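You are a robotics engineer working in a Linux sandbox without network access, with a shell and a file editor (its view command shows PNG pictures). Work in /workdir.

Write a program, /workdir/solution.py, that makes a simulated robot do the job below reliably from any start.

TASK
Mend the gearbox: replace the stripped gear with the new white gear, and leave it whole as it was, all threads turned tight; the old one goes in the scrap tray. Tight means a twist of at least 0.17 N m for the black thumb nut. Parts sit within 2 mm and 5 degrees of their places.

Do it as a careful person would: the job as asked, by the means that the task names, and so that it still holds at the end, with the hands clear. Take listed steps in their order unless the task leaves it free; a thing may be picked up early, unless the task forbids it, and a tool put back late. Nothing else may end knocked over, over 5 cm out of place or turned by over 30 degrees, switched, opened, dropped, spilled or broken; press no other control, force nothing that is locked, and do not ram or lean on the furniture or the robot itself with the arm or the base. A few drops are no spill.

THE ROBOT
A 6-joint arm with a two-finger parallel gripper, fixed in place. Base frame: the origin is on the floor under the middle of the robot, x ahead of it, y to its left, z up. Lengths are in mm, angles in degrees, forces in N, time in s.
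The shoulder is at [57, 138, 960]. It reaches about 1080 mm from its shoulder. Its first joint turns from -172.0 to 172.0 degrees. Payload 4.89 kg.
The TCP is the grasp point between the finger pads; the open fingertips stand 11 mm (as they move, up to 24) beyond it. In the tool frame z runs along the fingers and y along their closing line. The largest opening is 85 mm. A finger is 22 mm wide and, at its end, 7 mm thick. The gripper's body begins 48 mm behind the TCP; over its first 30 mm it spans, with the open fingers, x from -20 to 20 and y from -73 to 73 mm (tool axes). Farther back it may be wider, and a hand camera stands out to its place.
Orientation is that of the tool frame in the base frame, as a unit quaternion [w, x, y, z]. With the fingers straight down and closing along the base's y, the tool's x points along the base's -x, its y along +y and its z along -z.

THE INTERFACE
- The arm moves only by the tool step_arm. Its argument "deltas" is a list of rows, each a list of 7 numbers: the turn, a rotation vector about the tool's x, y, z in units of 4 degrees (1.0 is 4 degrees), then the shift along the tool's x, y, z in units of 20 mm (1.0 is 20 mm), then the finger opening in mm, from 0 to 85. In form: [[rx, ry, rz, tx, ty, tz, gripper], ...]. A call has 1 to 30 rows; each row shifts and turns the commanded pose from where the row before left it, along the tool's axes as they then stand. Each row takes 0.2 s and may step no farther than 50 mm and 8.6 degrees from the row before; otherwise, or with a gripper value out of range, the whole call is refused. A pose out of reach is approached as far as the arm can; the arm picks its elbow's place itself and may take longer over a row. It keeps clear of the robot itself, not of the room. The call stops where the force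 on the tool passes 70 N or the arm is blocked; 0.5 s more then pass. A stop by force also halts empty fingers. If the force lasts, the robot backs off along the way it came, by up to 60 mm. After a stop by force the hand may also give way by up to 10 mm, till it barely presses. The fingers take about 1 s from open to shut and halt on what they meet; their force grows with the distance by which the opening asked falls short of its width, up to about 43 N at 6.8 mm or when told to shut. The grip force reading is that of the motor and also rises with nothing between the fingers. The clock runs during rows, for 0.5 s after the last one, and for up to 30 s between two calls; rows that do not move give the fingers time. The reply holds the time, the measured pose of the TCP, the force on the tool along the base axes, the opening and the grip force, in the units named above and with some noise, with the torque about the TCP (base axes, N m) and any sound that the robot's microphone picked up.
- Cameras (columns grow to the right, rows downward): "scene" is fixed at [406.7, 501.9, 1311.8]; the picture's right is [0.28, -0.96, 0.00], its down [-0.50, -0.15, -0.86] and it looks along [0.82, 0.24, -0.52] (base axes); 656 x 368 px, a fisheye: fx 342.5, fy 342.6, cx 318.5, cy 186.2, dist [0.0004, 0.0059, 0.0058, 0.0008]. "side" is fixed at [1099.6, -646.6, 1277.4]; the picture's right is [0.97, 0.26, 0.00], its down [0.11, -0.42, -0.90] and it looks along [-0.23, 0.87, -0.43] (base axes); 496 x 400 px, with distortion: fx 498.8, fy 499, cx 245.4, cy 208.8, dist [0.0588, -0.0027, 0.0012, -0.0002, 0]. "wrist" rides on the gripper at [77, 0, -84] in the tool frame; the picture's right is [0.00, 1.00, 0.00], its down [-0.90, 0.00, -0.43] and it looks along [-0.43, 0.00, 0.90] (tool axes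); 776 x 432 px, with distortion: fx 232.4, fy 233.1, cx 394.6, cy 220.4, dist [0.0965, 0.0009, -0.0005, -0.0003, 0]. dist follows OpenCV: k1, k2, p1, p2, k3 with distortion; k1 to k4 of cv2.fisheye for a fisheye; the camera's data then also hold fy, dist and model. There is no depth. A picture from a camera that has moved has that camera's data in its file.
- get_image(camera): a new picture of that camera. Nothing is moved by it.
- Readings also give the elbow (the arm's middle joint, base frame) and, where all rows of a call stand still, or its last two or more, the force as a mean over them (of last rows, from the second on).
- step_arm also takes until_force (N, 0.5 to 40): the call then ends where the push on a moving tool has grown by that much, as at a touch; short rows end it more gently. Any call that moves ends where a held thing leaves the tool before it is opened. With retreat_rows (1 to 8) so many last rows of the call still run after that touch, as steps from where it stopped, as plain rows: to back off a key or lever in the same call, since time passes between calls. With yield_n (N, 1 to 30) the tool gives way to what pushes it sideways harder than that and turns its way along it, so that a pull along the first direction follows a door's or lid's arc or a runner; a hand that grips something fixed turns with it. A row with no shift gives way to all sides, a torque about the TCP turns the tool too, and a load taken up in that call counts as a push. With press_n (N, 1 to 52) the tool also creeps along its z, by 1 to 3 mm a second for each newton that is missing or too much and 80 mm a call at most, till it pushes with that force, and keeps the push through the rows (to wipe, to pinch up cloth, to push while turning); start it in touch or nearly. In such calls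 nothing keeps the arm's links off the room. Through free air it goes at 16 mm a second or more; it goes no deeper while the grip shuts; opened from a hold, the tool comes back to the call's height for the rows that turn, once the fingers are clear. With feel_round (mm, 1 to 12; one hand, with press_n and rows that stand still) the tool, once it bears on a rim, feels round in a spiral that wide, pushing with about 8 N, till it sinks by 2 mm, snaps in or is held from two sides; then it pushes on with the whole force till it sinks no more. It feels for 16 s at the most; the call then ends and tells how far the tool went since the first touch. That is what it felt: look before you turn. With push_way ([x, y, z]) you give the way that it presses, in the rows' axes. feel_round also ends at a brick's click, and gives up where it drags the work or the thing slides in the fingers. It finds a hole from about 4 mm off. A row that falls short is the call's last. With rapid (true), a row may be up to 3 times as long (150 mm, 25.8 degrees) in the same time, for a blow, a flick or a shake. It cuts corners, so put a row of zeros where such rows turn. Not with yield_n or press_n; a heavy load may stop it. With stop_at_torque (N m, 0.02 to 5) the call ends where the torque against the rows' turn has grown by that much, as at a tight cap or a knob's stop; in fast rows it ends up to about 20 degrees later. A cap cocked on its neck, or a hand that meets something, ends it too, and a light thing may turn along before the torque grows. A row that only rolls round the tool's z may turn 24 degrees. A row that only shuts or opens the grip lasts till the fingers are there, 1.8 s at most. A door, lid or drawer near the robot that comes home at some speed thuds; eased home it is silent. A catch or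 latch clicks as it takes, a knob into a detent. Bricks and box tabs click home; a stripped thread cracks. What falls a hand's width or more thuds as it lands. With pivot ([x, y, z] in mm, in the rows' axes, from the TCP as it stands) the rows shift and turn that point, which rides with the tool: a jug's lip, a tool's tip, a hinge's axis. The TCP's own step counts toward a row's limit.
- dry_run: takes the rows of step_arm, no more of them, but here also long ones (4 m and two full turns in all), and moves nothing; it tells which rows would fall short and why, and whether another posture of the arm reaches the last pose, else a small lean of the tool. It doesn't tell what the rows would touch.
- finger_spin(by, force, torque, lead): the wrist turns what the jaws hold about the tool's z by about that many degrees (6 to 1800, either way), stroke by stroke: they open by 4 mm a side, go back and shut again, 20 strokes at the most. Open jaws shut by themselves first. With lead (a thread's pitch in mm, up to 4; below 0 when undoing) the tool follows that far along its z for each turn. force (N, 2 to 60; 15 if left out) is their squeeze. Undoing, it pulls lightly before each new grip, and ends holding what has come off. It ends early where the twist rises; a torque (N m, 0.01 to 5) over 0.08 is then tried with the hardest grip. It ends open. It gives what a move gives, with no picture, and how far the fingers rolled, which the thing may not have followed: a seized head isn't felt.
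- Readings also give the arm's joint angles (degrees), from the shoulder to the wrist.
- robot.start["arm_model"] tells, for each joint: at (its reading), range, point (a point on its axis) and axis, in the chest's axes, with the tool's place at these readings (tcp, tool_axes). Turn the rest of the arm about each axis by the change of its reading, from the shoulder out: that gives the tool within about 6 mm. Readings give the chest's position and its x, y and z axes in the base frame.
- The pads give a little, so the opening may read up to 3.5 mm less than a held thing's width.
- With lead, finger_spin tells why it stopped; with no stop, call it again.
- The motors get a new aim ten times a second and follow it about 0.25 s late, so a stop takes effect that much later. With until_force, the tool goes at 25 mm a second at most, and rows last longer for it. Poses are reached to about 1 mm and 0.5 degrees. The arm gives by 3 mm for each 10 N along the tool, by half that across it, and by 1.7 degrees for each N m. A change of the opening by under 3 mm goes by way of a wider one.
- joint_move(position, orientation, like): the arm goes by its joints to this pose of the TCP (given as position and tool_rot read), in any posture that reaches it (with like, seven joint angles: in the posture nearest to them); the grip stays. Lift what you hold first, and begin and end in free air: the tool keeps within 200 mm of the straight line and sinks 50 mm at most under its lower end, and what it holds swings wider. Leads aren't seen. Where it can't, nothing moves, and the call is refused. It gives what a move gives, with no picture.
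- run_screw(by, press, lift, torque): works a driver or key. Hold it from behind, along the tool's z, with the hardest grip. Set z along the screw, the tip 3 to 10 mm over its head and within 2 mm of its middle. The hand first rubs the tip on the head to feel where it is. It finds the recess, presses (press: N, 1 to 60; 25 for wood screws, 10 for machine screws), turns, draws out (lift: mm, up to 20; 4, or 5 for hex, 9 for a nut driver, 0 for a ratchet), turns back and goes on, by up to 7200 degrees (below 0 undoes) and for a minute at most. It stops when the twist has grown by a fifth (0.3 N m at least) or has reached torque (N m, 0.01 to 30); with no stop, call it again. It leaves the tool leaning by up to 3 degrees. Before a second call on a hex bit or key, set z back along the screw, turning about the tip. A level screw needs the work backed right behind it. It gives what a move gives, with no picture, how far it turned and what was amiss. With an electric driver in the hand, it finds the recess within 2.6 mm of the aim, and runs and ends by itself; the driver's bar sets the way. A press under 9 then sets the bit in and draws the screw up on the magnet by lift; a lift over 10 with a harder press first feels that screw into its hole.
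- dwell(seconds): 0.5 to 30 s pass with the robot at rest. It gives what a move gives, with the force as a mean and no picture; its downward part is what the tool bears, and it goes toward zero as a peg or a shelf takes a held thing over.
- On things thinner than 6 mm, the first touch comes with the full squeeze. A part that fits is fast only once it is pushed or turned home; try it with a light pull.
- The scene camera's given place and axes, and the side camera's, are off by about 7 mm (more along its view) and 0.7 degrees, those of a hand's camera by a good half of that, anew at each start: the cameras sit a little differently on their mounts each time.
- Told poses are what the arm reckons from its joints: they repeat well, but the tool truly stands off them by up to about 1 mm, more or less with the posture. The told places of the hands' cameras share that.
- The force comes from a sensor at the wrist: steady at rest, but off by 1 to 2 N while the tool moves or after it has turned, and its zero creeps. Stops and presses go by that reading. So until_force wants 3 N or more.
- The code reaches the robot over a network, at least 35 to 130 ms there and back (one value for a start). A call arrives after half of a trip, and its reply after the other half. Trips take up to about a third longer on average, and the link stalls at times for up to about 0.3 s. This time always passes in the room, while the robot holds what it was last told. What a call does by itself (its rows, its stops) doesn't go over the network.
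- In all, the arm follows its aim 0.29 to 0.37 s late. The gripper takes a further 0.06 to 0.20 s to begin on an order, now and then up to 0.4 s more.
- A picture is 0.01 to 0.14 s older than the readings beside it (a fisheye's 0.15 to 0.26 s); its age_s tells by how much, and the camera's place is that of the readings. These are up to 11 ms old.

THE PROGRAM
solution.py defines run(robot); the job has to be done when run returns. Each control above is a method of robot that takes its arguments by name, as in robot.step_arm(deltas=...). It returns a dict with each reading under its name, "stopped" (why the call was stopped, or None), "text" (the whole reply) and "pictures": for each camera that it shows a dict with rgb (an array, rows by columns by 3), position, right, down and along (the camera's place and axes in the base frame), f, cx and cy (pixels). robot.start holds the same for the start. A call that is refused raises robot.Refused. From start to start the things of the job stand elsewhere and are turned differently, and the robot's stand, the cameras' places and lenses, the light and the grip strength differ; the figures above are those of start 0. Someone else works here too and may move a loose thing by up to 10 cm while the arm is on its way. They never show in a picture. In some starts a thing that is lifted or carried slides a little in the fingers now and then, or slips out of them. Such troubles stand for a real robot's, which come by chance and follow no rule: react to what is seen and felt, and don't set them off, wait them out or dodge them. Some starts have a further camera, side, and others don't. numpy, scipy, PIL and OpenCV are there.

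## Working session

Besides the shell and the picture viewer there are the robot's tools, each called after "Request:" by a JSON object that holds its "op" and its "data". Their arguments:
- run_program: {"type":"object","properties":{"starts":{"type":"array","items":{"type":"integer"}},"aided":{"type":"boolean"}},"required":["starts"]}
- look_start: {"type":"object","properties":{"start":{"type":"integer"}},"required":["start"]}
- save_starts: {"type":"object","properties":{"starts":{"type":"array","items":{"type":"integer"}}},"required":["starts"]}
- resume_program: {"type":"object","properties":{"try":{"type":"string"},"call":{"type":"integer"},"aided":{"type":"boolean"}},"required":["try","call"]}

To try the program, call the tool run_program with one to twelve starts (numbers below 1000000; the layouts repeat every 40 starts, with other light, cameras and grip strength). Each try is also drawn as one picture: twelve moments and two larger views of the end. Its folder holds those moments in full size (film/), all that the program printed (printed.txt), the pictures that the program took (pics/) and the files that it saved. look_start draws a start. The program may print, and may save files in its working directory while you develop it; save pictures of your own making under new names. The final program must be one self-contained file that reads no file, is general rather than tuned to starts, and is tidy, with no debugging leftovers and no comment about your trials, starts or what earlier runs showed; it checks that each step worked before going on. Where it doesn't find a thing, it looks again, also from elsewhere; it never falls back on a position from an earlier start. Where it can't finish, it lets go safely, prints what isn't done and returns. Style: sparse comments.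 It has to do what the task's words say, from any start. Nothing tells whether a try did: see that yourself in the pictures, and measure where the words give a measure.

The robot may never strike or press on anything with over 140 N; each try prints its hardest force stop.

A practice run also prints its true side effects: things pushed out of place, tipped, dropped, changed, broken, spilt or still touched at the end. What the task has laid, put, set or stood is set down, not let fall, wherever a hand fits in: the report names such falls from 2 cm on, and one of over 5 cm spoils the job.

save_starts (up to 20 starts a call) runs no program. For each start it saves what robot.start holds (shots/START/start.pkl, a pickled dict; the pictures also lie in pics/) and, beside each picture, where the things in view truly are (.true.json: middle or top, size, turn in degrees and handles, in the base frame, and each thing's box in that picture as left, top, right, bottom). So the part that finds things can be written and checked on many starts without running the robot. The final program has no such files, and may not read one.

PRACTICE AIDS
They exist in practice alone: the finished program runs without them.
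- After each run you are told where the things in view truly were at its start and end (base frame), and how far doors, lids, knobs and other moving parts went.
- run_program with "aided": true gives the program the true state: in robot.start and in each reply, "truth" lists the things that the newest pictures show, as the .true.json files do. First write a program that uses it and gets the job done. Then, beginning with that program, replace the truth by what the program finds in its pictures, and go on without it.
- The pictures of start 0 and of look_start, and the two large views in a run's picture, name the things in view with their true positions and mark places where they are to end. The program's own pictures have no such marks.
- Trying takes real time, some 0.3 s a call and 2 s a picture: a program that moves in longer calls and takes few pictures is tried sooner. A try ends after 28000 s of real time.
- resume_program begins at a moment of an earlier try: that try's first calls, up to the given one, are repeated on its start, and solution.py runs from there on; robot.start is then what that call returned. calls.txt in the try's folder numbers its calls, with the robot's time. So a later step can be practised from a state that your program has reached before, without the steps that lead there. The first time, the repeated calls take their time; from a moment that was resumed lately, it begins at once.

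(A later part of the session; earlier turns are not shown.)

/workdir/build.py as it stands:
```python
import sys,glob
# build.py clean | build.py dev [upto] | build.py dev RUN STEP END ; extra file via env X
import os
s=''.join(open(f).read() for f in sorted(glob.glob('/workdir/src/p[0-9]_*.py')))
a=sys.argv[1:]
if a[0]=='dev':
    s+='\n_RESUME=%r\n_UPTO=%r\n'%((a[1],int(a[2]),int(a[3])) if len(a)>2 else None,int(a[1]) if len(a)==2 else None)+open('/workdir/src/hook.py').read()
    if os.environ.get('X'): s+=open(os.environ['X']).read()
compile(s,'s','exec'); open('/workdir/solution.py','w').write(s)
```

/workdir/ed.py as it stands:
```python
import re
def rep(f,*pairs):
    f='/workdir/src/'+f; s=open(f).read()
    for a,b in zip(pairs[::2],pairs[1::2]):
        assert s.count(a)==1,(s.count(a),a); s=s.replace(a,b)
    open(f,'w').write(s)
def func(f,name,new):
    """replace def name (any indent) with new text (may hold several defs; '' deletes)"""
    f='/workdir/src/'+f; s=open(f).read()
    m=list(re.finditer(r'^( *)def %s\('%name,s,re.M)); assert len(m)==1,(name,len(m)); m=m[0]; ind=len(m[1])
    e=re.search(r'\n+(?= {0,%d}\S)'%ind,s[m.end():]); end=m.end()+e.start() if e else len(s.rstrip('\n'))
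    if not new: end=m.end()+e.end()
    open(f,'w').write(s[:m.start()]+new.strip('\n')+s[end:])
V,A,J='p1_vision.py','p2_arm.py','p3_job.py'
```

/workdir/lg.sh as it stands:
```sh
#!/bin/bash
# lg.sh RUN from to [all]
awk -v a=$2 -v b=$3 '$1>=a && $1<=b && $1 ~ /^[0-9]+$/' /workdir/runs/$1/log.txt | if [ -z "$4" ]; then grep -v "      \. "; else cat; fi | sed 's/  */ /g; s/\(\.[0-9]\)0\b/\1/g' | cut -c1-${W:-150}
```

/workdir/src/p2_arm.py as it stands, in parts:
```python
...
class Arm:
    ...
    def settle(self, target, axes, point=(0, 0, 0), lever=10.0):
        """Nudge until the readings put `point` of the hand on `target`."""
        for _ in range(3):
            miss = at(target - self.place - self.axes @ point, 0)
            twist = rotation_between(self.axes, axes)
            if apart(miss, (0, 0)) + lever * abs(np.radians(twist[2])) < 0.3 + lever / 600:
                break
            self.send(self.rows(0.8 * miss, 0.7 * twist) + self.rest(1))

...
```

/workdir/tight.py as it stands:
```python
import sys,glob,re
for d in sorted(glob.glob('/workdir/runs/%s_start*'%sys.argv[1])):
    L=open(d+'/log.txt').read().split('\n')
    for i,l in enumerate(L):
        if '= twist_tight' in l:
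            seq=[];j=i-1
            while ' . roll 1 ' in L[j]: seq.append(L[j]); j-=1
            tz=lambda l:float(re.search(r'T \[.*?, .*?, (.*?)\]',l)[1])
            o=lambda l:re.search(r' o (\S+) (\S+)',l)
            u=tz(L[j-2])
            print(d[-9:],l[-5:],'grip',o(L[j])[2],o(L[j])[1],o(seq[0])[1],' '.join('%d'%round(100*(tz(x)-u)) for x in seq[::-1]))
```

View /workdir/runs/037_start80/film.png

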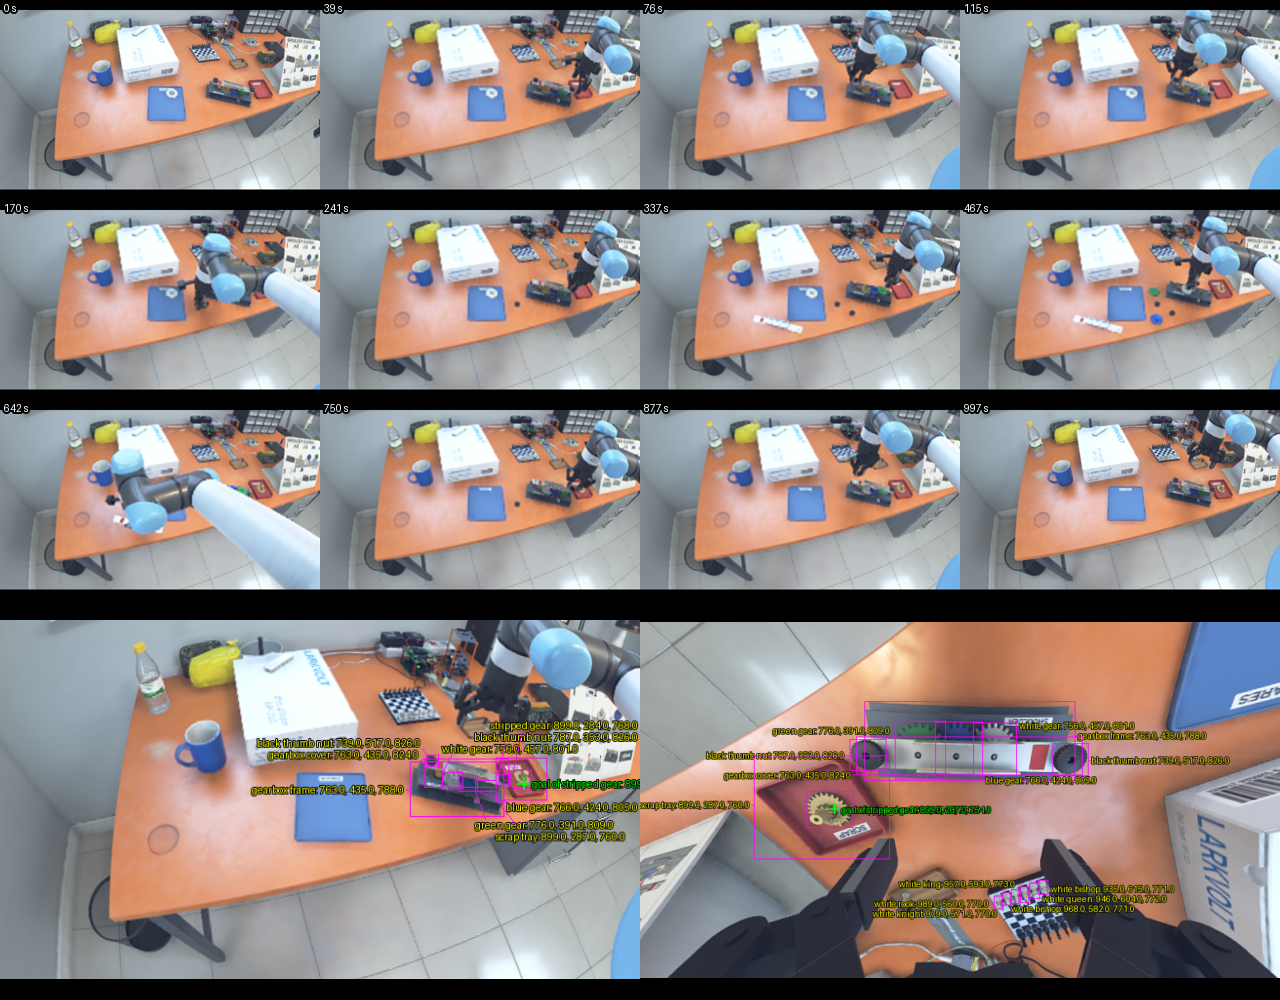

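Request:
{"op": "run_program", "data": {"starts": [84,85,86,87,88,89,90,91,92,93,94,95]}}

```text
start 84: the program ran to its end; ended at 884 s after 512 calls; force stops 0; side effects: none; picture: runs/038_start84/film.png
truly, at the start (base frame, mm): gearbox frame middle [670.0, 457.0, 788.0], turned -26.0 degrees; gearbox cover middle [670.0, 457.0, 824.0], turned -26.0 degrees; white gear middle [612.0, 331.0, 764.0], turned 83.0 degrees; blue gear middle [680.0, 452.0, 805.0], turned -26.0 degrees; green gear middle [711.0, 437.0, 809.0], turned -26.0 degrees; black thumb nut middle [594.0, 494.0, 826.0], turned -26.0 degrees; black thumb nut middle [747.0, 419.0, 826.0], turned -26.0 degrees; stripped gear middle [650.0, 469.0, 801.0], turned -26.0 degrees; tray scrap top [792.0, 281.0, 754.0], turned -39.0 degrees; spares tray middle [461.0, 600.0, 754.0], turned -55.0 degrees; scrap tray middle [792.0, 281.0, 760.0], turned -39.0 degrees
truly, at the end (base frame, mm): gearbox frame middle [669.0, 458.0, 788.0], turned -26.0 degrees; gearbox cover middle [669.0, 459.0, 824.0], turned -26.0 degrees; white gear middle [649.0, 469.0, 801.0], turned 80.0 degrees; blue gear middle [679.0, 453.0, 805.0], turned -26.0 degrees; green gear middle [710.0, 438.0, 809.0], turned -11.0 degrees; black thumb nut middle [593.0, 496.0, 826.0], turned 117.0 degrees; black thumb nut middle [745.0, 421.0, 826.0], turned -44.0 degrees; stripped gear middle [790.0, 279.0, 768.0], turned 75.0 degrees; tray scrap top [792.0, 281.0, 754.0], turned -39.0 degrees; white rook middle [772.0, 566.0, 770.0], turned -16.0 degrees; white knight middle [783.0, 554.0, 770.0], turned 59.0 degrees; white bishop middle [794.0, 544.0, 771.0], turned -16.0 degrees; white queen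 middle [804.0, 534.0, 772.0], turned -33.0 degrees; white pawn middle [782.0, 577.0, 768.0], turned -52.0 degrees; white pawn middle [794.0, 566.0, 768.0], turned -46.0 degrees; white king middle [815.0, 522.0, 773.0], turned -45.0 degrees
truly, parts that move: carton lid turns from 0 (shut) to 150 (open) degrees: -0 at the start, -0 to -0 on the way, -0 at the end
304 Askew @bring_over:1209 (cover)
end 512 883.7

start 85: the program ran to its end; ended at 902 s after 499 calls; force stops 0; side effects: none; picture: runs/038_start85/film.png
truly, at the start (base frame, mm): gearbox frame middle [740.0, 361.0, 788.0], turned -66.0 degrees; gearbox cover middle [740.0, 361.0, 824.0], turned -66.0 degrees; white gear middle [760.0, 530.0, 764.0], turned -85.0 degrees; blue gear middle [745.0, 350.0, 805.0], turned -66.0 degrees; green gear middle [758.0, 319.0, 809.0], turned -66.0 degrees; black thumb nut middle [706.0, 438.0, 826.0], turned -66.0 degrees; black thumb nut middle [774.0, 283.0, 826.0], turned -66.0 degrees; stripped gear middle [733.0, 383.0, 801.0], turned -66.0 degrees; tray scrap top [920.0, 263.0, 754.0], turned -32.0 degrees
truly, at the end (base frame, mm): gearbox frame middle [740.0, 361.0, 788.0], turned -66.0 degrees; gearbox cover middle [740.0, 361.0, 824.0], turned -67.0 degrees; white gear middle [731.0, 382.0, 801.0], turned -169.0 degrees; blue gear middle [744.0, 351.0, 805.0], turned -55.0 degrees; green gear middle [758.0, 319.0, 809.0], turned -39.0 degrees; black thumb nut middle [706.0, 439.0, 826.0], turned 112.0 degrees; black thumb nut middle [774.0, 283.0, 826.0], turned 98.0 degrees; stripped gear middle [920.0, 261.0, 768.0], turned 96.0 degrees; tray scrap top [920.0, 263.0, 754.0], turned -32.0 degrees; scrap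 tray middle [920.0, 263.0, 760.0], turned -32.0 degrees; white queen middle [946.0, 533.0, 772.0], turned -33.0 degrees; white knight middle [924.0, 554.0, 770.0], turned 59.0 degrees; white bishop middle [935.0, 544.0, 771.0], turned -16.0 degrees; white king middle [957.0, 522.0, 773.0], turned -45.0 degrees; white rook middle [914.0, 565.0, 770.0], turned -16.0 degrees; white bishop middle [968.0, 511.0, 771.0], turned -19.0 degrees
truly, parts that move: carton lid turns from 0 (shut) to 150 (open) degrees: -0 at the start, -0 to -0 on the way, -0 at the end; far chessboard half turns from 180 (shut) to 0 (open) degrees: -0 at the start, -0 to -0 on the way, -0 at the end; clock lever turns from -4 (shut) to 4 (open) degrees: 3.5 at the start, 3.5 to 3.5 on the way, 3.5 at the end
end 499 901.6

start 86: the program ran to its end; ended at 901 s after 501 calls; force stops 0; side effects: none; picture: runs/038_start86/film.png
truly, at the start (base frame, mm): gearbox frame middle [688.0, 399.0, 788.0], turned -101.0 degrees; gearbox cover middle [688.0, 399.0, 824.0], turned -101.0 degrees; white gear middle [548.0, 595.0, 768.0], turned 126.0 degrees; blue gear middle [686.0, 388.0, 805.0], turned -101.0 degrees; green gear middle [680.0, 354.0, 809.0], turned -101.0 degrees; black thumb nut middle [705.0, 483.0, 826.0], turned -101.0 degrees; black thumb nut middle [672.0, 316.0, 826.0], turned -101.0 degrees; stripped gear middle [695.0, 422.0, 801.0], turned -101.0 degrees; tray scrap top [806.0, 252.0, 754.0], turned 19.0 degrees; scrap tray middle [806.0, 252.0, 760.0], turned 19.0 degrees
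truly, at the end (base frame, mm): gearbox frame middle [689.0, 400.0, 788.0], turned -101.0 degrees; gearbox cover middle [689.0, 400.0, 824.0], turned -101.0 degrees; white gear middle [694.0, 422.0, 801.0], turned 79.0 degrees; blue gear middle [687.0, 389.0, 805.0], turned -101.0 degrees; green gear middle [680.0, 355.0, 809.0], turned 5.0 degrees; black thumb nut middle [706.0, 483.0, 826.0], turned 49.0 degrees; black thumb nut middle [672.0, 316.0, 826.0], turned -178.0 degrees; stripped gear middle [805.0, 250.0, 768.0], turned 90.0 degrees; tray scrap top [806.0, 252.0, 754.0], turned 19.0 degrees; scrap tray middle [806.0, 252.0, 760.0], turned 19.0 degrees; white queen middle [875.0, 534.0, 772.0], turned -33.0 degrees; white king middle [886.0, 522.0, 773.0], turned -45.0 degrees; white knight middle [853.0, 554.0, 770.0], turned 59.0 degrees; white bishop middle [864.0, 544.0, 771.0], turned -16.0 degrees; white rook middle [843.0, 566.0, 770.0], turned -16.0 degrees; white knight middle [908.0, 500.0, 770.0], turned 49.0 degrees
truly, parts that move: carton lid turns from 0 (shut) to 150 (open) degrees: -0 at the start, -0 to -0 on the way, -0 at the end
411 Askew @bring_over:1209 (left thumb nut)
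end 501 900.5

start 87: the program ran to its end; ended at 908 s after 545 calls; force stops 0; side effects: none; picture: runs/038_start87/film.png
truly, at the start (base frame, mm): gearbox frame middle [730.0, 503.0, 788.0], turned -46.0 degrees; gearbox cover middle [730.0, 503.0, 824.0], turned -46.0 degrees; white gear middle [555.0, 659.0, 768.0], turned 139.0 degrees; blue gear middle [738.0, 495.0, 805.0], turned -46.0 degrees; green gear middle [761.0, 471.0, 809.0], turned -46.0 degrees; black thumb nut middle [671.0, 565.0, 826.0], turned -46.0 degrees; black thumb nut middle [789.0, 442.0, 826.0], turned -46.0 degrees; stripped gear middle [715.0, 521.0, 801.0], turned -46.0 degrees; tray scrap top [894.0, 365.0, 754.0], turned -15.0 degrees
truly, at the end (base frame, mm): gearbox frame middle [729.0, 503.0, 788.0], turned -46.0 degrees; gearbox cover middle [729.0, 503.0, 824.0], turned -46.0 degrees; white gear middle [713.0, 520.0, 801.0], turned 134.0 degrees; blue gear middle [737.0, 495.0, 805.0], turned -46.0 degrees; green gear middle [761.0, 470.0, 809.0], turned -62.0 degrees; black thumb nut middle [670.0, 565.0, 826.0], turned 99.0 degrees; black thumb nut middle [788.0, 442.0, 826.0], turned -41.0 degrees; stripped gear middle [885.0, 358.0, 768.0], turned 150.0 degrees; tray scrap top [894.0, 365.0, 754.0], turned -15.0 degrees; white knight middle [889.0, 661.0, 770.0], turned 59.0 degrees; white rook middle [878.0, 672.0, 770.0], turned -16.0 degrees; white bishop middle [900.0, 651.0, 771.0], turned -16.0 degrees; white queen middle [910.0, 640.0, 772.0], turned -33.0 degrees; white king middle [921.0, 628.0, 773.0], turned -45.0 degrees; white bishop middle [933.0, 617.0, 771.0], turned -19.0 degrees; white knight middle [944.0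, 607.0, 770.0], turned 49.0 degrees
truly, parts that move: carton lid turns from 0 (shut) to 150 (open) degrees: -0 at the start, -0 to -0 on the way, -0 at the end; clock lever turns from -4 (shut) to 4 (open) degrees: 3.5 at the start, 3.5 to 3.5 on the way, 3.5 at the end
343 Askew @fit_part:1241 (cover)
end 545 907.8

start 88: the program ran to its end; ended at 863 s after 476 calls; force stops 0; side effects: none; picture: runs/038_start88/film.png
truly, at the start (base frame, mm): gearbox frame middle [740.0, 540.0, 788.0], turned -51.0 degrees; gearbox cover middle [740.0, 540.0, 824.0], turned -51.0 degrees; white gear middle [512.0, 767.0, 768.0], turned -117.0 degrees; blue gear middle [747.0, 531.0, 805.0], turned -51.0 degrees; green gear middle [768.0, 504.0, 809.0], turned -51.0 degrees; black thumb nut middle [686.0, 606.0, 826.0], turned -51.0 degrees; black thumb nut middle [793.0, 474.0, 826.0], turned -51.0 degrees; stripped gear middle [727.0, 559.0, 801.0], turned -51.0 degrees; tray scrap top [819.0, 353.0, 754.0], turned -40.0 degrees
truly, at the end (base frame, mm): gearbox frame middle [741.0, 539.0, 788.0], turned -51.0 degrees; gearbox cover middle [741.0, 539.0, 824.0], turned -51.0 degrees; white gear middle [726.0, 557.0, 801.0], turned 129.0 degrees; blue gear middle [747.0, 530.0, 805.0], turned -51.0 degrees; green gear middle [769.0, 504.0, 809.0], turned 39.0 degrees; black thumb nut middle [687.0, 605.0, 826.0], turned 98.0 degrees; black thumb nut middle [794.0, 473.0, 826.0], turned 58.0 degrees; stripped gear middle [818.0, 357.0, 768.0], turned -15.0 degrees; tray scrap top [819.0, 353.0, 754.0], turned -40.0 degrees; white queen middle [875.0, 675.0, 772.0], turned -33.0 degrees; white king middle [886.0, 663.0, 773.0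], turned -45.0 degrees; white bishop middle [865.0, 686.0, 771.0], turned -16.0 degrees; white bishop middle [897.0, 652.0, 771.0], turned -19.0 degrees; white knight middle [853.0, 696.0, 770.0], turned 59.0 degrees; white knight middle [908.0, 642.0, 770.0], turned 49.0 degrees; white rook middle [843.0, 707.0, 770.0], turned -16.0 degrees
truly, parts that move: clock lever turns from -4 (shut) to 4 (open) degrees: 3.5 at the start, 3.5 to 3.5 on the way, 3.5 at the end; clock reset key slides from 0 (shut) to 2 (open) mm: -0 at the start, -0 to -0 on the way, -0 at the end; carton lid turns from 0 (shut) to 150 (open) degrees: -0 at the start, -0 to -0 on the way, -0 at the end
end 476 863.0

start 89: the program ran to its end; ended at 895 s after 497 calls; force stops 0; side effects: none; picture: runs/038_start89/film.png
truly, at the start (base frame, mm): gearbox frame middle [627.0, 447.0, 788.0], turned -43.0 degrees; gearbox cover middle [627.0, 447.0, 824.0], turned -43.0 degrees; white gear middle [422.0, 681.0, 768.0], turned -146.0 degrees; blue gear middle [635.0, 439.0, 805.0], turned -43.0 degrees; green gear middle [660.0, 416.0, 809.0], turned -43.0 degrees; black thumb nut middle [565.0, 505.0, 826.0], turned -43.0 degrees; black thumb nut middle [689.0, 389.0, 826.0], turned -43.0 degrees; stripped gear middle [611.0, 464.0, 801.0], turned -43.0 degrees; tray scrap top [697.0, 242.0, 754.0], turned -42.0 degrees; spares tray middle [421.0, 636.0, 754.0], turned -47.0 degrees
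truly, at the end (base frame, mm): gearbox frame middle [626.0, 447.0, 788.0], turned -43.0 degrees; gearbox cover middle [627.0, 447.0, 824.0], turned -44.0 degrees; white gear middle [609.0, 463.0, 801.0], turned 137.0 degrees; blue gear middle [634.0, 439.0, 805.0], turned 137.0 degrees; green gear middle [659.0, 416.0, 809.0], turned -59.0 degrees; black thumb nut middle [565.0, 506.0, 826.0], turned 104.0 degrees; black thumb nut middle [688.0, 389.0, 826.0], turned -80.0 degrees; stripped gear middle [698.0, 244.0, 768.0], turned -30.0 degrees; tray scrap top [697.0, 242.0, 754.0], turned -42.0 degrees; white queen middle [769.0, 569.0, 772.0], turned -33.0 degrees; white knight middle [747.0, 589.0, 770.0], turned 59.0 degrees; white bishop middle [759.0, 579.0, 771.0], turned -16.0 degrees; white rook middle [737.0, 601.0, 770.0], turned -16.0 degrees; white king middle [780.0, 557.0, 773.0], turned -45.0 degrees; white bishop middle [791.0, 546.0, 771.0], turned -19.0 degrees; white knight middle [802.0, 535.0, 770.0], turned 49.0 degrees
truly, parts that move: carton lid turns from 0 (shut) to 150 (open) degrees: -0 at the start, -0 to -0 on the way, -0 at the end; clock start and pause key slides from 0 (shut) to 2 (open) mm: -0 at the start, -0 to -0 on the way, -0 at the end; clock lever turns from -4 (shut) to 4 (open) degrees: 3.5 at the start, 3.5 to 3.5 on the way, 3.5 at the end
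end 497 895.0

start 90: the program ran to its end; ended at 851 s after 488 calls; force stops 0; side effects: none; picture: runs/038_start90/film.png
truly, at the start (base frame, mm): gearbox frame middle [717.0, 414.0, 788.0], turned -5.0 degrees; gearbox cover middle [717.0, 414.0, 824.0], turned -5.0 degrees; white gear middle [496.0, 557.0, 768.0], turned -93.0 degrees; blue gear middle [728.0, 413.0, 805.0], turned -5.0 degrees; green gear middle [762.0, 410.0, 809.0], turned -5.0 degrees; black thumb nut middle [632.0, 422.0, 826.0], turned -5.0 degrees; black thumb nut middle [801.0, 406.0, 826.0], turned -5.0 degrees; stripped gear middle [694.0, 418.0, 801.0], turned -5.0 degrees; tray scrap top [825.0, 213.0, 754.0], turned -47.0 degrees; spares tray middle [527.0, 586.0, 754.0], turned -41.0 degrees
truly, at the end (base frame, mm): gearbox frame middle [716.0, 414.0, 788.0], turned -6.0 degrees; gearbox cover middle [716.0, 414.0, 824.0], turned -6.0 degrees; white gear middle [693.0, 416.0, 801.0], turned -5.0 degrees; blue gear middle [727.0, 412.0, 805.0], turned -6.0 degrees; green gear middle [761.0, 409.0, 809.0], turned -157.0 degrees; black thumb nut middle [631.0, 422.0, 826.0], turned 140.0 degrees; black thumb nut middle [800.0, 406.0, 826.0], turned 110.0 degrees; stripped gear middle [826.0, 215.0, 768.0], turned -15.0 degrees; tray scrap top [825.0, 213.0, 754.0], turned -47.0 degrees; white rook middle [843.0, 565.0, 770.0], turned -16.0 degrees; white knight middle [853.0, 554.0, 770.0], turned 59.0 degrees; white bishop middle [865.0, 544.0, 771.0], turned -16.0 degrees; white queen middle [875.0, 533.0, 772.0], turned -33.0 degrees; white king middle [886.0, 522.0, 773.0], turned -45.0 degrees; white pawn middle [853.0, 577.0, 768.0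], turned -52.0 degrees; white pawn middle [865.0, 566.0, 768.0], turned -46.0 degrees
truly, parts that move: carton lid turns from 0 (shut) to 150 (open) degrees: -0 at the start, -0 to -0 on the way, -0 at the end
267 Lost @pick_up:1138 (green gear)
end 488 851.2

start 91: the program ran to its end; ended at 825 s after 478 calls; force stops 0; side effects: none; picture: runs/038_start91/film.png
truly, at the start (base frame, mm): gearbox frame middle [749.0, 361.0, 788.0], turned -31.0 degrees; gearbox cover middle [749.0, 361.0, 824.0], turned -31.0 degrees; white gear middle [541.0, 498.0, 768.0], turned -158.0 degrees; blue gear middle [759.0, 356.0, 805.0], turned -31.0 degrees; green gear middle [788.0, 338.0, 809.0], turned -31.0 degrees; black thumb nut middle [676.0, 405.0, 826.0], turned -31.0 degrees; black thumb nut middle [822.0, 318.0, 826.0], turned -31.0 degrees; stripped gear middle [730.0, 375.0, 801.0], turned -31.0 degrees; tray scrap top [837.0, 164.0, 754.0], turned -51.0 degrees; spares tray middle [566.0, 518.0, 754.0], turned -41.0 degrees
truly, at the end (base frame, mm): gearbox frame middle [749.0, 361.0, 788.0], turned -31.0 degrees; gearbox cover middle [749.0, 361.0, 824.0], turned -31.0 degrees; white gear middle [729.0, 373.0, 801.0], turned 149.0 degrees; blue gear middle [759.0, 355.0, 805.0], turned 43.0 degrees; green gear middle [788.0, 338.0, 809.0], turned -167.0 degrees; black thumb nut middle [676.0, 405.0, 826.0], turned 108.0 degrees; black thumb nut middle [822.0, 318.0, 826.0], turned -14.0 degrees; stripped gear middle [836.0, 165.0, 768.0], turned 15.0 degrees; tray scrap top [837.0, 164.0, 754.0], turned -51.0 degrees; white knight middle [853.0, 483.0, 770.0], turned 59.0 degrees; white rook middle [843.0, 495.0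, 770.0], turned -16.0 degrees; white bishop middle [865.0, 473.0, 771.0], turned -16.0 degrees; white queen middle [875.0, 463.0, 772.0], turned -33.0 degrees; white king middle [886.0, 451.0, 773.0], turned -45.0 degrees; white bishop middle [897.0, 440.0, 771.0], turned -19.0 degrees; white pawn middle [865.0, 495.0, 768.0], turned -46.0 degrees
truly, parts that move: carton lid turns from 0 (shut) to 150 (open) degrees: -0 at the start, -0 to -0 on the way, -0 at the end
end 478 825.2

start 92: the program ran to its end; ended at 874 s after 498 calls; force stops 0; side effects: none; picture: runs/038_start92/film.png
truly, at the start (base frame, mm): gearbox frame middle [591.0, 456.0, 788.0], turned -70.0 degrees; gearbox cover middle [591.0, 456.0, 824.0], turned -70.0 degrees; white gear middle [485.0, 607.0, 768.0], turned 125.0 degrees; blue gear middle [595.0, 446.0, 805.0], turned -70.0 degrees; green gear middle [607.0, 413.0, 809.0], turned -70.0 degrees; black thumb nut middle [562.0, 536.0, 826.0], turned -70.0 degrees; black thumb nut middle [621.0, 376.0, 826.0], turned -70.0 degrees; stripped gear middle [585.0, 479.0, 801.0], turned -70.0 degrees; tray scrap top [738.0, 270.0, 754.0], turned 48.0 degrees; scrap tray middle [738.0, 270.0, 760.0], turned 48.0 degrees
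truly, at the end (base frame, mm): gearbox frame middle [591.0, 457.0, 788.0], turned -70.0 degrees; gearbox cover middle [590.0, 457.0, 824.0], turned -70.0 degrees; white gear middle [583.0, 479.0, 801.0], turned -25.0 degrees; blue gear middle [594.0, 446.0, 805.0], turned -74.0 degrees; green gear middle [606.0, 414.0, 809.0], turned -69.0 degrees; black thumb nut middle [562.0, 537.0, 826.0], turned 96.0 degrees; black thumb nut middle [619.0, 377.0, 826.0], turned -77.0 degrees; stripped gear middle [740.0, 272.0, 768.0], turned 10.0 degrees; tray scrap top [738.0, 270.0, 754.0], turned 48.0 degrees; white knight middle [747.0, 589.0, 770.0], turned 59.0 degrees; white rook middle [737.0, 601.0, 770.0], turned -16.0 degrees; white bishop middle [759.0, 579.0, 771.0], turned -16.0 degrees; white queen middle [769.0, 569.0, 772.0], turned -33.0 degrees; white king middle [780.0, 557.0, 773.0], turned -45.0 degrees; white bishop middle [791.0, 546.0, 771.0], turned -19.0 degrees; white knight middle [802.0, 535.0, 770.0], turned 49.0 degrees
truly, parts that move: carton lid turns from 0 (shut) to 150 (open) degrees: -0 at the start, -0 to -0 on the way, -0 at the end; clock start and pause key slides from 0 (shut) to 2 (open) mm: -0 at the start, -0 to -0 on the way, -0 at the end; clock lever turns from -4 (shut) to 4 (open) degrees: 3.5 at the start, 3.5 to 3.5 on the way, 3.5 at the end
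148 Lost @lift_off:1048 (cover)
end 498 873.5

start 93: the program ran to its end; ended at 847 s after 475 calls; force stops 0; side effects: none; picture: runs/038_start93/film.png
truly, at the start (base frame, mm): gearbox frame middle [661.0, 419.0, 788.0], turned -53.0 degrees; gearbox cover middle [661.0, 419.0, 824.0], turned -53.0 degrees; white gear middle [460.0, 661.0, 768.0], turned -96.0 degrees; blue gear middle [667.0, 410.0, 805.0], turned -53.0 degrees; green gear middle [688.0, 383.0, 809.0], turned -53.0 degrees; black thumb nut middle [610.0, 487.0, 826.0], turned -53.0 degrees; black thumb nut middle [712.0, 351.0, 826.0], turned -53.0 degrees; stripped gear middle [648.0, 439.0, 801.0], turned -53.0 degrees; tray scrap top [798.0, 256.0, 754.0], turned -50.0 degrees; scrap tray middle [798.0, 256.0, 760.0], turned -50.0 degrees
truly, at the end (base frame, mm): gearbox frame middle [660.0, 419.0, 788.0], turned -53.0 degrees; gearbox cover middle [660.0, 418.0, 824.0], turned -53.0 degrees; white gear middle [646.0, 437.0, 801.0], turned -54.0 degrees; blue gear middle [667.0, 410.0, 805.0], turned -83.0 degrees; green gear middle [687.0, 382.0, 809.0], turned -86.0 degrees; black thumb nut middle [610.0, 487.0, 826.0], turned 87.0 degrees; black thumb nut middle [711.0, 351.0, 826.0], turned -69.0 degrees; stripped gear middle [797.0, 257.0, 768.0], turned 0.0 degrees; tray scrap top [798.0, 256.0, 754.0], turned -50.0 degrees; white knight middle [818.0, 589.0, 770.0], turned 59.0 degrees; white queen middle [840.0, 569.0, 772.0], turned -33.0 degrees; white bishop middle [829.0, 579.0, 771.0], turned -16.0 degrees; white rook middle [808.0, 601.0, 770.0], turned -16.0 degrees; white king middle [851.0, 557.0, 773.0], turned -45.0 degrees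; white bishop middle [862.0, 546.0, 771.0], turned -19.0 degrees; white knight middle [873.0, 535.0, 770.0], turned 49.0 degrees
truly, parts that move: carton lid turns from 0 (shut) to 150 (open) degrees: -0 at the start, -0 to -0 on the way, -0 at the end
end 475 847.1

start 94: the program ran to its end; ended at 837 s after 472 calls; force stops 0; side effects: none; picture: runs/038_start94/film.png
truly, at the start (base frame, mm): gearbox frame middle [751.0, 504.0, 788.0], turned -39.0 degrees; gearbox cover middle [751.0, 504.0, 824.0], turned -39.0 degrees; white gear middle [612.0, 454.0, 764.0], turned 128.0 degrees; blue gear middle [759.0, 497.0, 805.0], turned -39.0 degrees; green gear middle [786.0, 476.0, 809.0], turned -39.0 degrees; black thumb nut middle [685.0, 558.0, 826.0], turned -39.0 degrees; black thumb nut middle [817.0, 451.0, 826.0], turned -39.0 degrees; stripped gear middle [734.0, 521.0, 801.0], turned -39.0 degrees; tray scrap top [822.0, 285.0, 754.0], turned -46.0 degrees; scrap tray middle [822.0, 285.0, 760.0], turned -46.0 degrees
truly, at the end (base frame, mm): gearbox frame middle [751.0, 505.0, 788.0], turned -40.0 degrees; gearbox cover middle [751.0, 505.0, 824.0], turned -39.0 degrees; white gear middle [733.0, 520.0, 801.0], turned 170.0 degrees; blue gear middle [759.0, 498.0, 805.0], turned -38.0 degrees; green gear middle [786.0, 476.0, 809.0], turned -40.0 degrees; black thumb nut middle [685.0, 559.0, 826.0], turned 101.0 degrees; black thumb nut middle [816.0, 451.0, 826.0], turned -40.0 degrees; stripped gear middle [823.0, 286.0, 768.0], turned -15.0 degrees; tray scrap top [822.0, 285.0, 754.0], turned -46.0 degrees; white knight middle [853.0, 625.0, 770.0], turned 59.0 degrees; white rook middle [843.0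, 636.0, 770.0], turned -16.0 degrees; white queen middle [875.0, 604.0, 772.0], turned -33.0 degrees; white bishop middle [865.0, 615.0, 771.0], turned -16.0 degrees; white king middle [886.0, 593.0, 773.0], turned -45.0 degrees; white bishop middle [897.0, 582.0, 771.0], turned -19.0 degrees; white pawn middle [865.0, 637.0, 768.0], turned -46.0 degrees
truly, parts that move: carton lid turns from 0 (shut) to 150 (open) degrees: -0 at the start, -0 to -0 on the way, -0 at the end
end 472 837.4

start 95: the program ran to its end; ended at 916 s after 507 calls; force stops 0; side effects: none; picture: runs/038_start95/film.png
truly, at the start (base frame, mm): gearbox frame middle [712.0, 549.0, 788.0], turned -24.0 degrees; gearbox cover middle [712.0, 549.0, 824.0], turned -24.0 degrees; white gear middle [492.0, 664.0, 768.0], turned 89.0 degrees; blue gear middle [722.0, 544.0, 805.0], turned -24.0 degrees; green gear middle [754.0, 531.0, 809.0], turned -24.0 degrees; black thumb nut middle [634.0, 583.0, 826.0], turned -24.0 degrees; black thumb nut middle [790.0, 515.0, 826.0], turned -24.0 degrees; stripped gear middle [691.0, 560.0, 801.0], turned -24.0 degrees; tray scrap top [728.0, 283.0, 754.0], turned -41.0 degrees; spares tray middle [443.0, 666.0, 754.0], turned -59.0 degrees
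truly, at the end (base frame, mm): gearbox frame middle [711.0, 548.0, 788.0], turned -24.0 degrees; gearbox cover middle [711.0, 548.0, 824.0], turned -24.0 degrees; white gear middle [690.0, 558.0, 801.0], turned -24.0 degrees; blue gear middle [722.0, 543.0, 805.0], turned -25.0 degrees; green gear middle [753.0, 530.0, 809.0], turned -143.0 degrees; black thumb nut middle [634.0, 583.0, 826.0], turned 113.0 degrees; black thumb nut middle [789.0, 513.0, 826.0], turned 117.0 degrees; stripped gear middle [727.0, 282.0, 768.0], turned 120.0 degrees; tray scrap top [728.0, 283.0, 754.0], turned -41.0 degrees; white rook middle [772.0, 636.0, 770.0], turned -16.0 degrees; white knight middle [783.0, 625.0, 770.0], turned 59.0 degrees; white bishop middle [794.0, 615.0, 771.0], turned -16.0 degrees; white queen middle [804.0, 604.0, 772.0], turned -33.0 degrees; white pawn middle [782.0, 648.0, 768.0], turned -52.0 degrees; white pawn middle [794.0, 637.0, 768.0], turned -46.0 degrees; white king middle [816.0, 593.0, 773.0], turned -45.0 degrees
truly, parts that move: carton lid turns from 0 (shut) to 150 (open) degrees: -0 at the start, -0 to -0 on the way, -0 at the end; clock start and pause key slides from 0 (shut) to 2 (open) mm: -0 at the start, -0 to -0 on the way, -0 at the end; clock lever turns from -4 (shut) to 4 (open) degrees: 3.5 at the start, 3.5 to 3.5 on the way, 3.5 at the end
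306 Askew @bring_over:1209 (cover)
end 507 915.8
```

```bash
cd /workdir; python tight.py 038 | awk '{printf "%s %s:", $1,$2; for(i=NF-2;i<=NF;i++) printf " %s",$i; printf "; "}'; echo; W=150 ./lg.sh 038_start87 292 346 | grep -v "= fit (v.*S164 .*0\.[0-7][0-9]*)"; W=110 ./lg.sh 038_start87 304 316 all | grep " \. "
```

```text
8_start84 True: 27 25 34; 8_start84 True: 25 26 33; 8_start85 True: 17 27 31; 8_start85 True: 20 29 32; 8_start86 True: 23 32 33; 8_start86 True: 19 31 37; 8_start87 True: 14 31 31; 8_start87 True: 28 27 20; 8_start88 True: 27 23 29; 8_start88 True: 24 23 31; 8_start89 True: 27 32 39; 8_start89 True: 26 29 27; 8_start90 True: 25 33 32; 8_start90 True: 22 27 24; 8_start91 True: 21 27 29; 8_start91 True: 23 28 29; 8_start92 True: 24 28 31; 8_start92 True: 27 27 33; 8_start93 True: 22 30 31; 8_start93 True: 21 27 33; 8_start94 True: 21 28 27; 8_start94 True: 24 28 36; 8_start95 True: 21 27 33; 8_start95 True: 24 27 30; 
295 517 = fit (v295) S168 [729.89 503.16 750. 314.24] -> ([729.93 503.17 750.29 314.26] 1.0)
295 517 = track_frame 90.0 -> v295
295 517 = fit (v295) S72 [761.86 470.41 803. 312.74] -> ([761.82 470.41 803.34 313.05] 0.88)
295 517 = fit (v295) S72 [761.86 470.41 806.5 312.76] -> ([761.81 470.4 803.37 313.03] 0.9)
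295 517 = is_home green gear -> True
295 517 = fit_part green gear -> True
295 517 STEP 10
295 517 > transfer cover fit_part
295 517 > pick_up cover
295 517 > search cover f [441.98 707.07 750.1 284.25] 40
297 521 = search cover f [441.98 707.07 750.1 284.25] -> (v297 [441.1 706.62 752. 284.33])
303 530 = fit (v297 v303) S164 [441.1 706.62 752. 284.33] -> ([441.43 707. 749.82 284.38] 0.99)
309 536 = fit (v309) S164 [440.35 706.73 749.91 284.38] -> ([440.44 706.42 749.91 284.4 ] 0.99)
309 536 = measure_held cover v309 [441.43 707. 749.91 284.38] -> [440.44 706.42 749.91 284.4 ]
310 538 > fit_part cover
312 542 = fit (v312) S168 [729.93 503.17 750. 314.26] -> ([730.05 503.11 750.55 314.31] 1.0)
312 542 = track_frame -> v312
314 544 = fit (v314) S164 [730.87 503.26 860.01 314.48] -> ([730.86 503.31 860.01 314.47] 0.95)
314 544 = measure_held cover v314 [730.88 503.27 860.01 314.48] -> [730.86 503.31 860.01 314.47]
314 544 = frame_stands v314 -> True
314 544 = bring_over cover -> 314.29
319 552 > push_home cover [730.05 503.11 817. ] 314.29
342 584 = push_home cover [730.05 503.11 817. ] 314.29 -> False
343 586 !! Askew @fit_part:1241 (cover)
343 586 > park cover
343 586 = parking_place cover False -> [442.05 707.11 750. 284.31]
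343 586 = parking_place cover False -> [442.05 707.11 750. 284.31]
304 531 . settle 2 (441.9 707.3 794.1) q6 127.6 F [0.1, 0.1, -0.6] T [0.0, 0.03, -0.01] o 42.0 0.0 
305 532 . settle 2 (441.8 707.2 794.1) q6 127.6 F [0.4, 0.1, -0.3] T [0.0, 0.07, -0.01] o 42.0 0.0 
306 533 . settle 2 (440.5 707.0 794.0) q6 127.7 F [0.3, -0.2, -0.5] T [0.02, 0.05, -0.02] o 42.0 0.0 
307 535 . lower 7 (440.3 706.8 776.1) q6 127.7 F [-0.3, 0.3, 0.2] T [-0.05, -0.05, 0.01] o 42.0 0.1 
308 536 . grip 1 (440.3 706.7 776.2) q6 127.7 F [-0.15, 0.17, 0.42] T [-0.03, -0.03, 0.01] o 26.0 41.4 
310 538 . level 5 (440.5 707.1 885.3) q6 127.7 F [0.1, 0.1, -1.1] T [-0.02, 0.01, 0.0] o 26.0 42.0 
311 542 . go 15 (757.5 529.6 886.4) q6 -15.6 F [3.37, 1.44, -1.1] T [-0.24, 0.33, 0.06] o 26.0 42.0 
313 544 . go 8 (730.6 503.6 886.3) q6 73.3 F [0.84, 0.4, -0.42] T [-0.09, 0.08, 0.02] o 26.0 41.4 
315 546 . lower 7 (730.0 503.0 855.2) q6 73.2 F [-0.3, -0.2, -0.4] T [0.03, -0.05, 0.01] o 26.0 41.8 
316 547 . settle 2 (729.9 503.0 855.4) q6 73.2 F [-0.3, -0.4, -0.1] T [0.04, -0.04, 0.0] o 26.0 41.8 
```

```bash
cd /workdir && W=120 ./lg.sh 038_start87 317 343 all | grep " \. " | grep -v push_home; W=130 ./lg.sh 038_start87 344 376 all | grep -v settle | grep -v "= fit" | tail -22
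```

```text
317 548 . settle 2 (729.9 502.9 855.3) q6 73.2 F [0.1, -0.2, -0.4] T [0.04, 0.0, 0.0] o 26.0 42.1 
318 549 . settle 2 (729.9 504.3 855.2) q6 73.8 F [-0.2, -0.2, -0.4] T [0.03, -0.03, 0.0] o 26.0 42.4 
319 552 . lower 9 (729.7 504.0 847.8) q6 73.8 F [0.1, -0.1, -0.4] T [-0.01, -0.01, 0.0] o 26.0 41.8 
320 554 . lower 7 (729.7 504.1 846.0) q6 73.6 F [0.0, -0.3, 0.2] T [-0.01, -0.04, 0.01] o 26.0 41.8 row 6: the force on 
322 556 . lower 8 (729.7 503.9 846.0) q6 73.2 F [-0.1, -0.2, 0.2] T [0.06, 0.0, 0.01] o 26.0 41.9 row 6: the force on th
324 559 . lower 8 (729.9 503.9 846.3) q6 73.6 F [-0.3, -0.1, 0.4] T [-0.01, -0.06, 0.02] o 26.0 41.9 row 6: the force on
326 562 . lower 8 (729.6 503.9 846.2) q6 73.5 F [0.2, -0.1, 0.4] T [-0.02, 0.01, 0.01] o 26.0 41.3 row 6: the force on t
328 564 . lower 8 (729.9 504.1 846.1) q6 73.5 F [-0.2, -0.1, 0.3] T [-0.01, -0.04, 0.01] o 26.0 42.1 row 6: the force on
330 567 . lower 8 (729.7 503.8 846.1) q6 73.2 F [-0.4, -0.1, 0.9] T [0.08, 0.08, -0.09] o 26.0 41.6 row 5: the force on 
332 570 . lower 8 (729.5 503.7 846.0) q6 73.1 F [-0.5, 0.0, 0.9] T [0.08, 0.06, 0.04] o 26.0 41.5 row 6: the force on th
334 573 . lower 8 (729.7 503.7 846.0) q6 73.6 F [0.0, 0.1, 0.4] T [-0.01, -0.03, 0.01] o 26.0 41.6 row 6: the force on t
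336 576 . lower 8 (729.8 503.9 846.1) q6 73.6 F [0.0, -0.2, -0.1] T [0.04, 0.0, 0.01] o 26.0 41.8 row 6: the force on th
338 578 . lower 8 (729.9 503.5 846.0) q6 73.6 F [0.1, 0.2, 0.2] T [-0.04, 0.01, 0.01] o 26.0 41.5 row 6: the force on th
340 581 . lower 8 (729.5 503.6 846.3) q6 73.1 F [-0.2, 0.0, 0.2] T [-0.03, -0.05, 0.01] o 26.0 41.6 row 6: the force on 
342 584 . lower 8 (729.7 503.6 845.9) q6 73.6 F [0.1, -0.2, 0.7] T [-0.04, -0.05, 0.02] o 26.0 41.3 row 6: the force on 
343 586 . level 7 (730.0 504.1 885.8) q6 73.6 F [-0.2, 0.1, -0.5] T [0.0, -0.03, 0.0] o 26.0 41.8 
349 601 . go 9 (469.9 734.0 885.8) q6 7.2 F [3.66, 1.61, -0.47] T [-0.31, 0.41, 0.04] o 42.0 0.0 
351 605 . go 5 (479.8 710.4 886.2) q6 45.8 F [2.46, 1.36, -0.62] T [-0.26, 0.22, 0.02] o 42.0 0.0 
352 605 = retrieve_cover -> False
352 605 > search cover f [442.61 707.83 752.81 284.31] 40
353 608 . go 4 (480.7 697.5 886.4) q6 64.6 F [1.96, 1.15, -0.6] T [-0.16, 0.26, 0.02] o 42.0 0.1 
354 608 = search cover f [442.61 707.83 752.81 284.31] -> (v354 [442.13 707.84 752. 284.17])
355 610 . go 6 (441.9 707.8 871.9) q6 127.9 F [0.4, 0.3, -0.3] T [-0.06, 0.05, 0.0] o 42.0 0.1 
356 614 . lower 16 (441.7 707.8 794.8) q6 127.9 F [-0.2, 0.1, 0.3] T [0.01, -0.02, -0.01] o 41.6 0.1 
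364 622 . lower 6 (443.0 707.7 776.5) q6 127.8 F [-0.1, -0.1, 0.0] T [0.02, -0.02, 0.02] o 41.6 0.0 
365 623 . grip 1 (443.0 707.6 776.7) q6 127.8 F [-0.03, -0.25, 0.38] T [0.07, 0.0, 0.0] o 26.0 41.5 
366 623 = measure_held cover v366 [442.58 707.9 750.04 284.32] -> [443.06 707.68 750.04 284.35]
367 625 . level 5 (442.5 707.4 885.4) q6 127.8 F [-0.1, -0.1, -1.0] T [0.0, 0.0, 0.01] o 26.0 41.7 
367 625 > fit_part cover
368 629 . go 15 (757.3 529.3 886.0) q6 -15.6 F [3.53, 1.01, -1.06] T [-0.24, 0.42, 0.04] o 26.0 41.7 
369 629 = track_frame -> v369
370 631 . go 8 (729.7 502.3 886.7) q6 73.4 F [0.94, 0.03, -0.61] T [-0.07, 0.05, -0.01] o 26.0 41.3 
371 631 = measure_held cover v371 [729.64 502.42 860.04 314.33] -> [729.56 502.45 860.04 314.11]
371 631 = frame_stands v371 -> True
371 631 = bring_over cover -> 314.21
372 634 . lower 7 (729.7 502.4 856.1) q6 73.6 F [-0.3, -0.1, 0.0] T [0.01, -0.03, 0.02] o 26.0 41.5 
376 639 . lower 9 (729.1 503.1 848.3) q6 73.5 F [-0.1, 0.0, -0.3] T [-0.01, -0.01, 0.0] o 26.0 42.1 
376 639 > push_home cover [729.85 503.35 817. ] 314.21
```

```bash
cd /workdir && python - <<'E'
import sys; sys.path.insert(0,'/workdir')
from ed import *
rep(A,'''on `target`."""
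        for _ in range(3):''','''on `target`."""
        for _ in range(5):''')
E
python build.py dev
```

```text
(no output)
```

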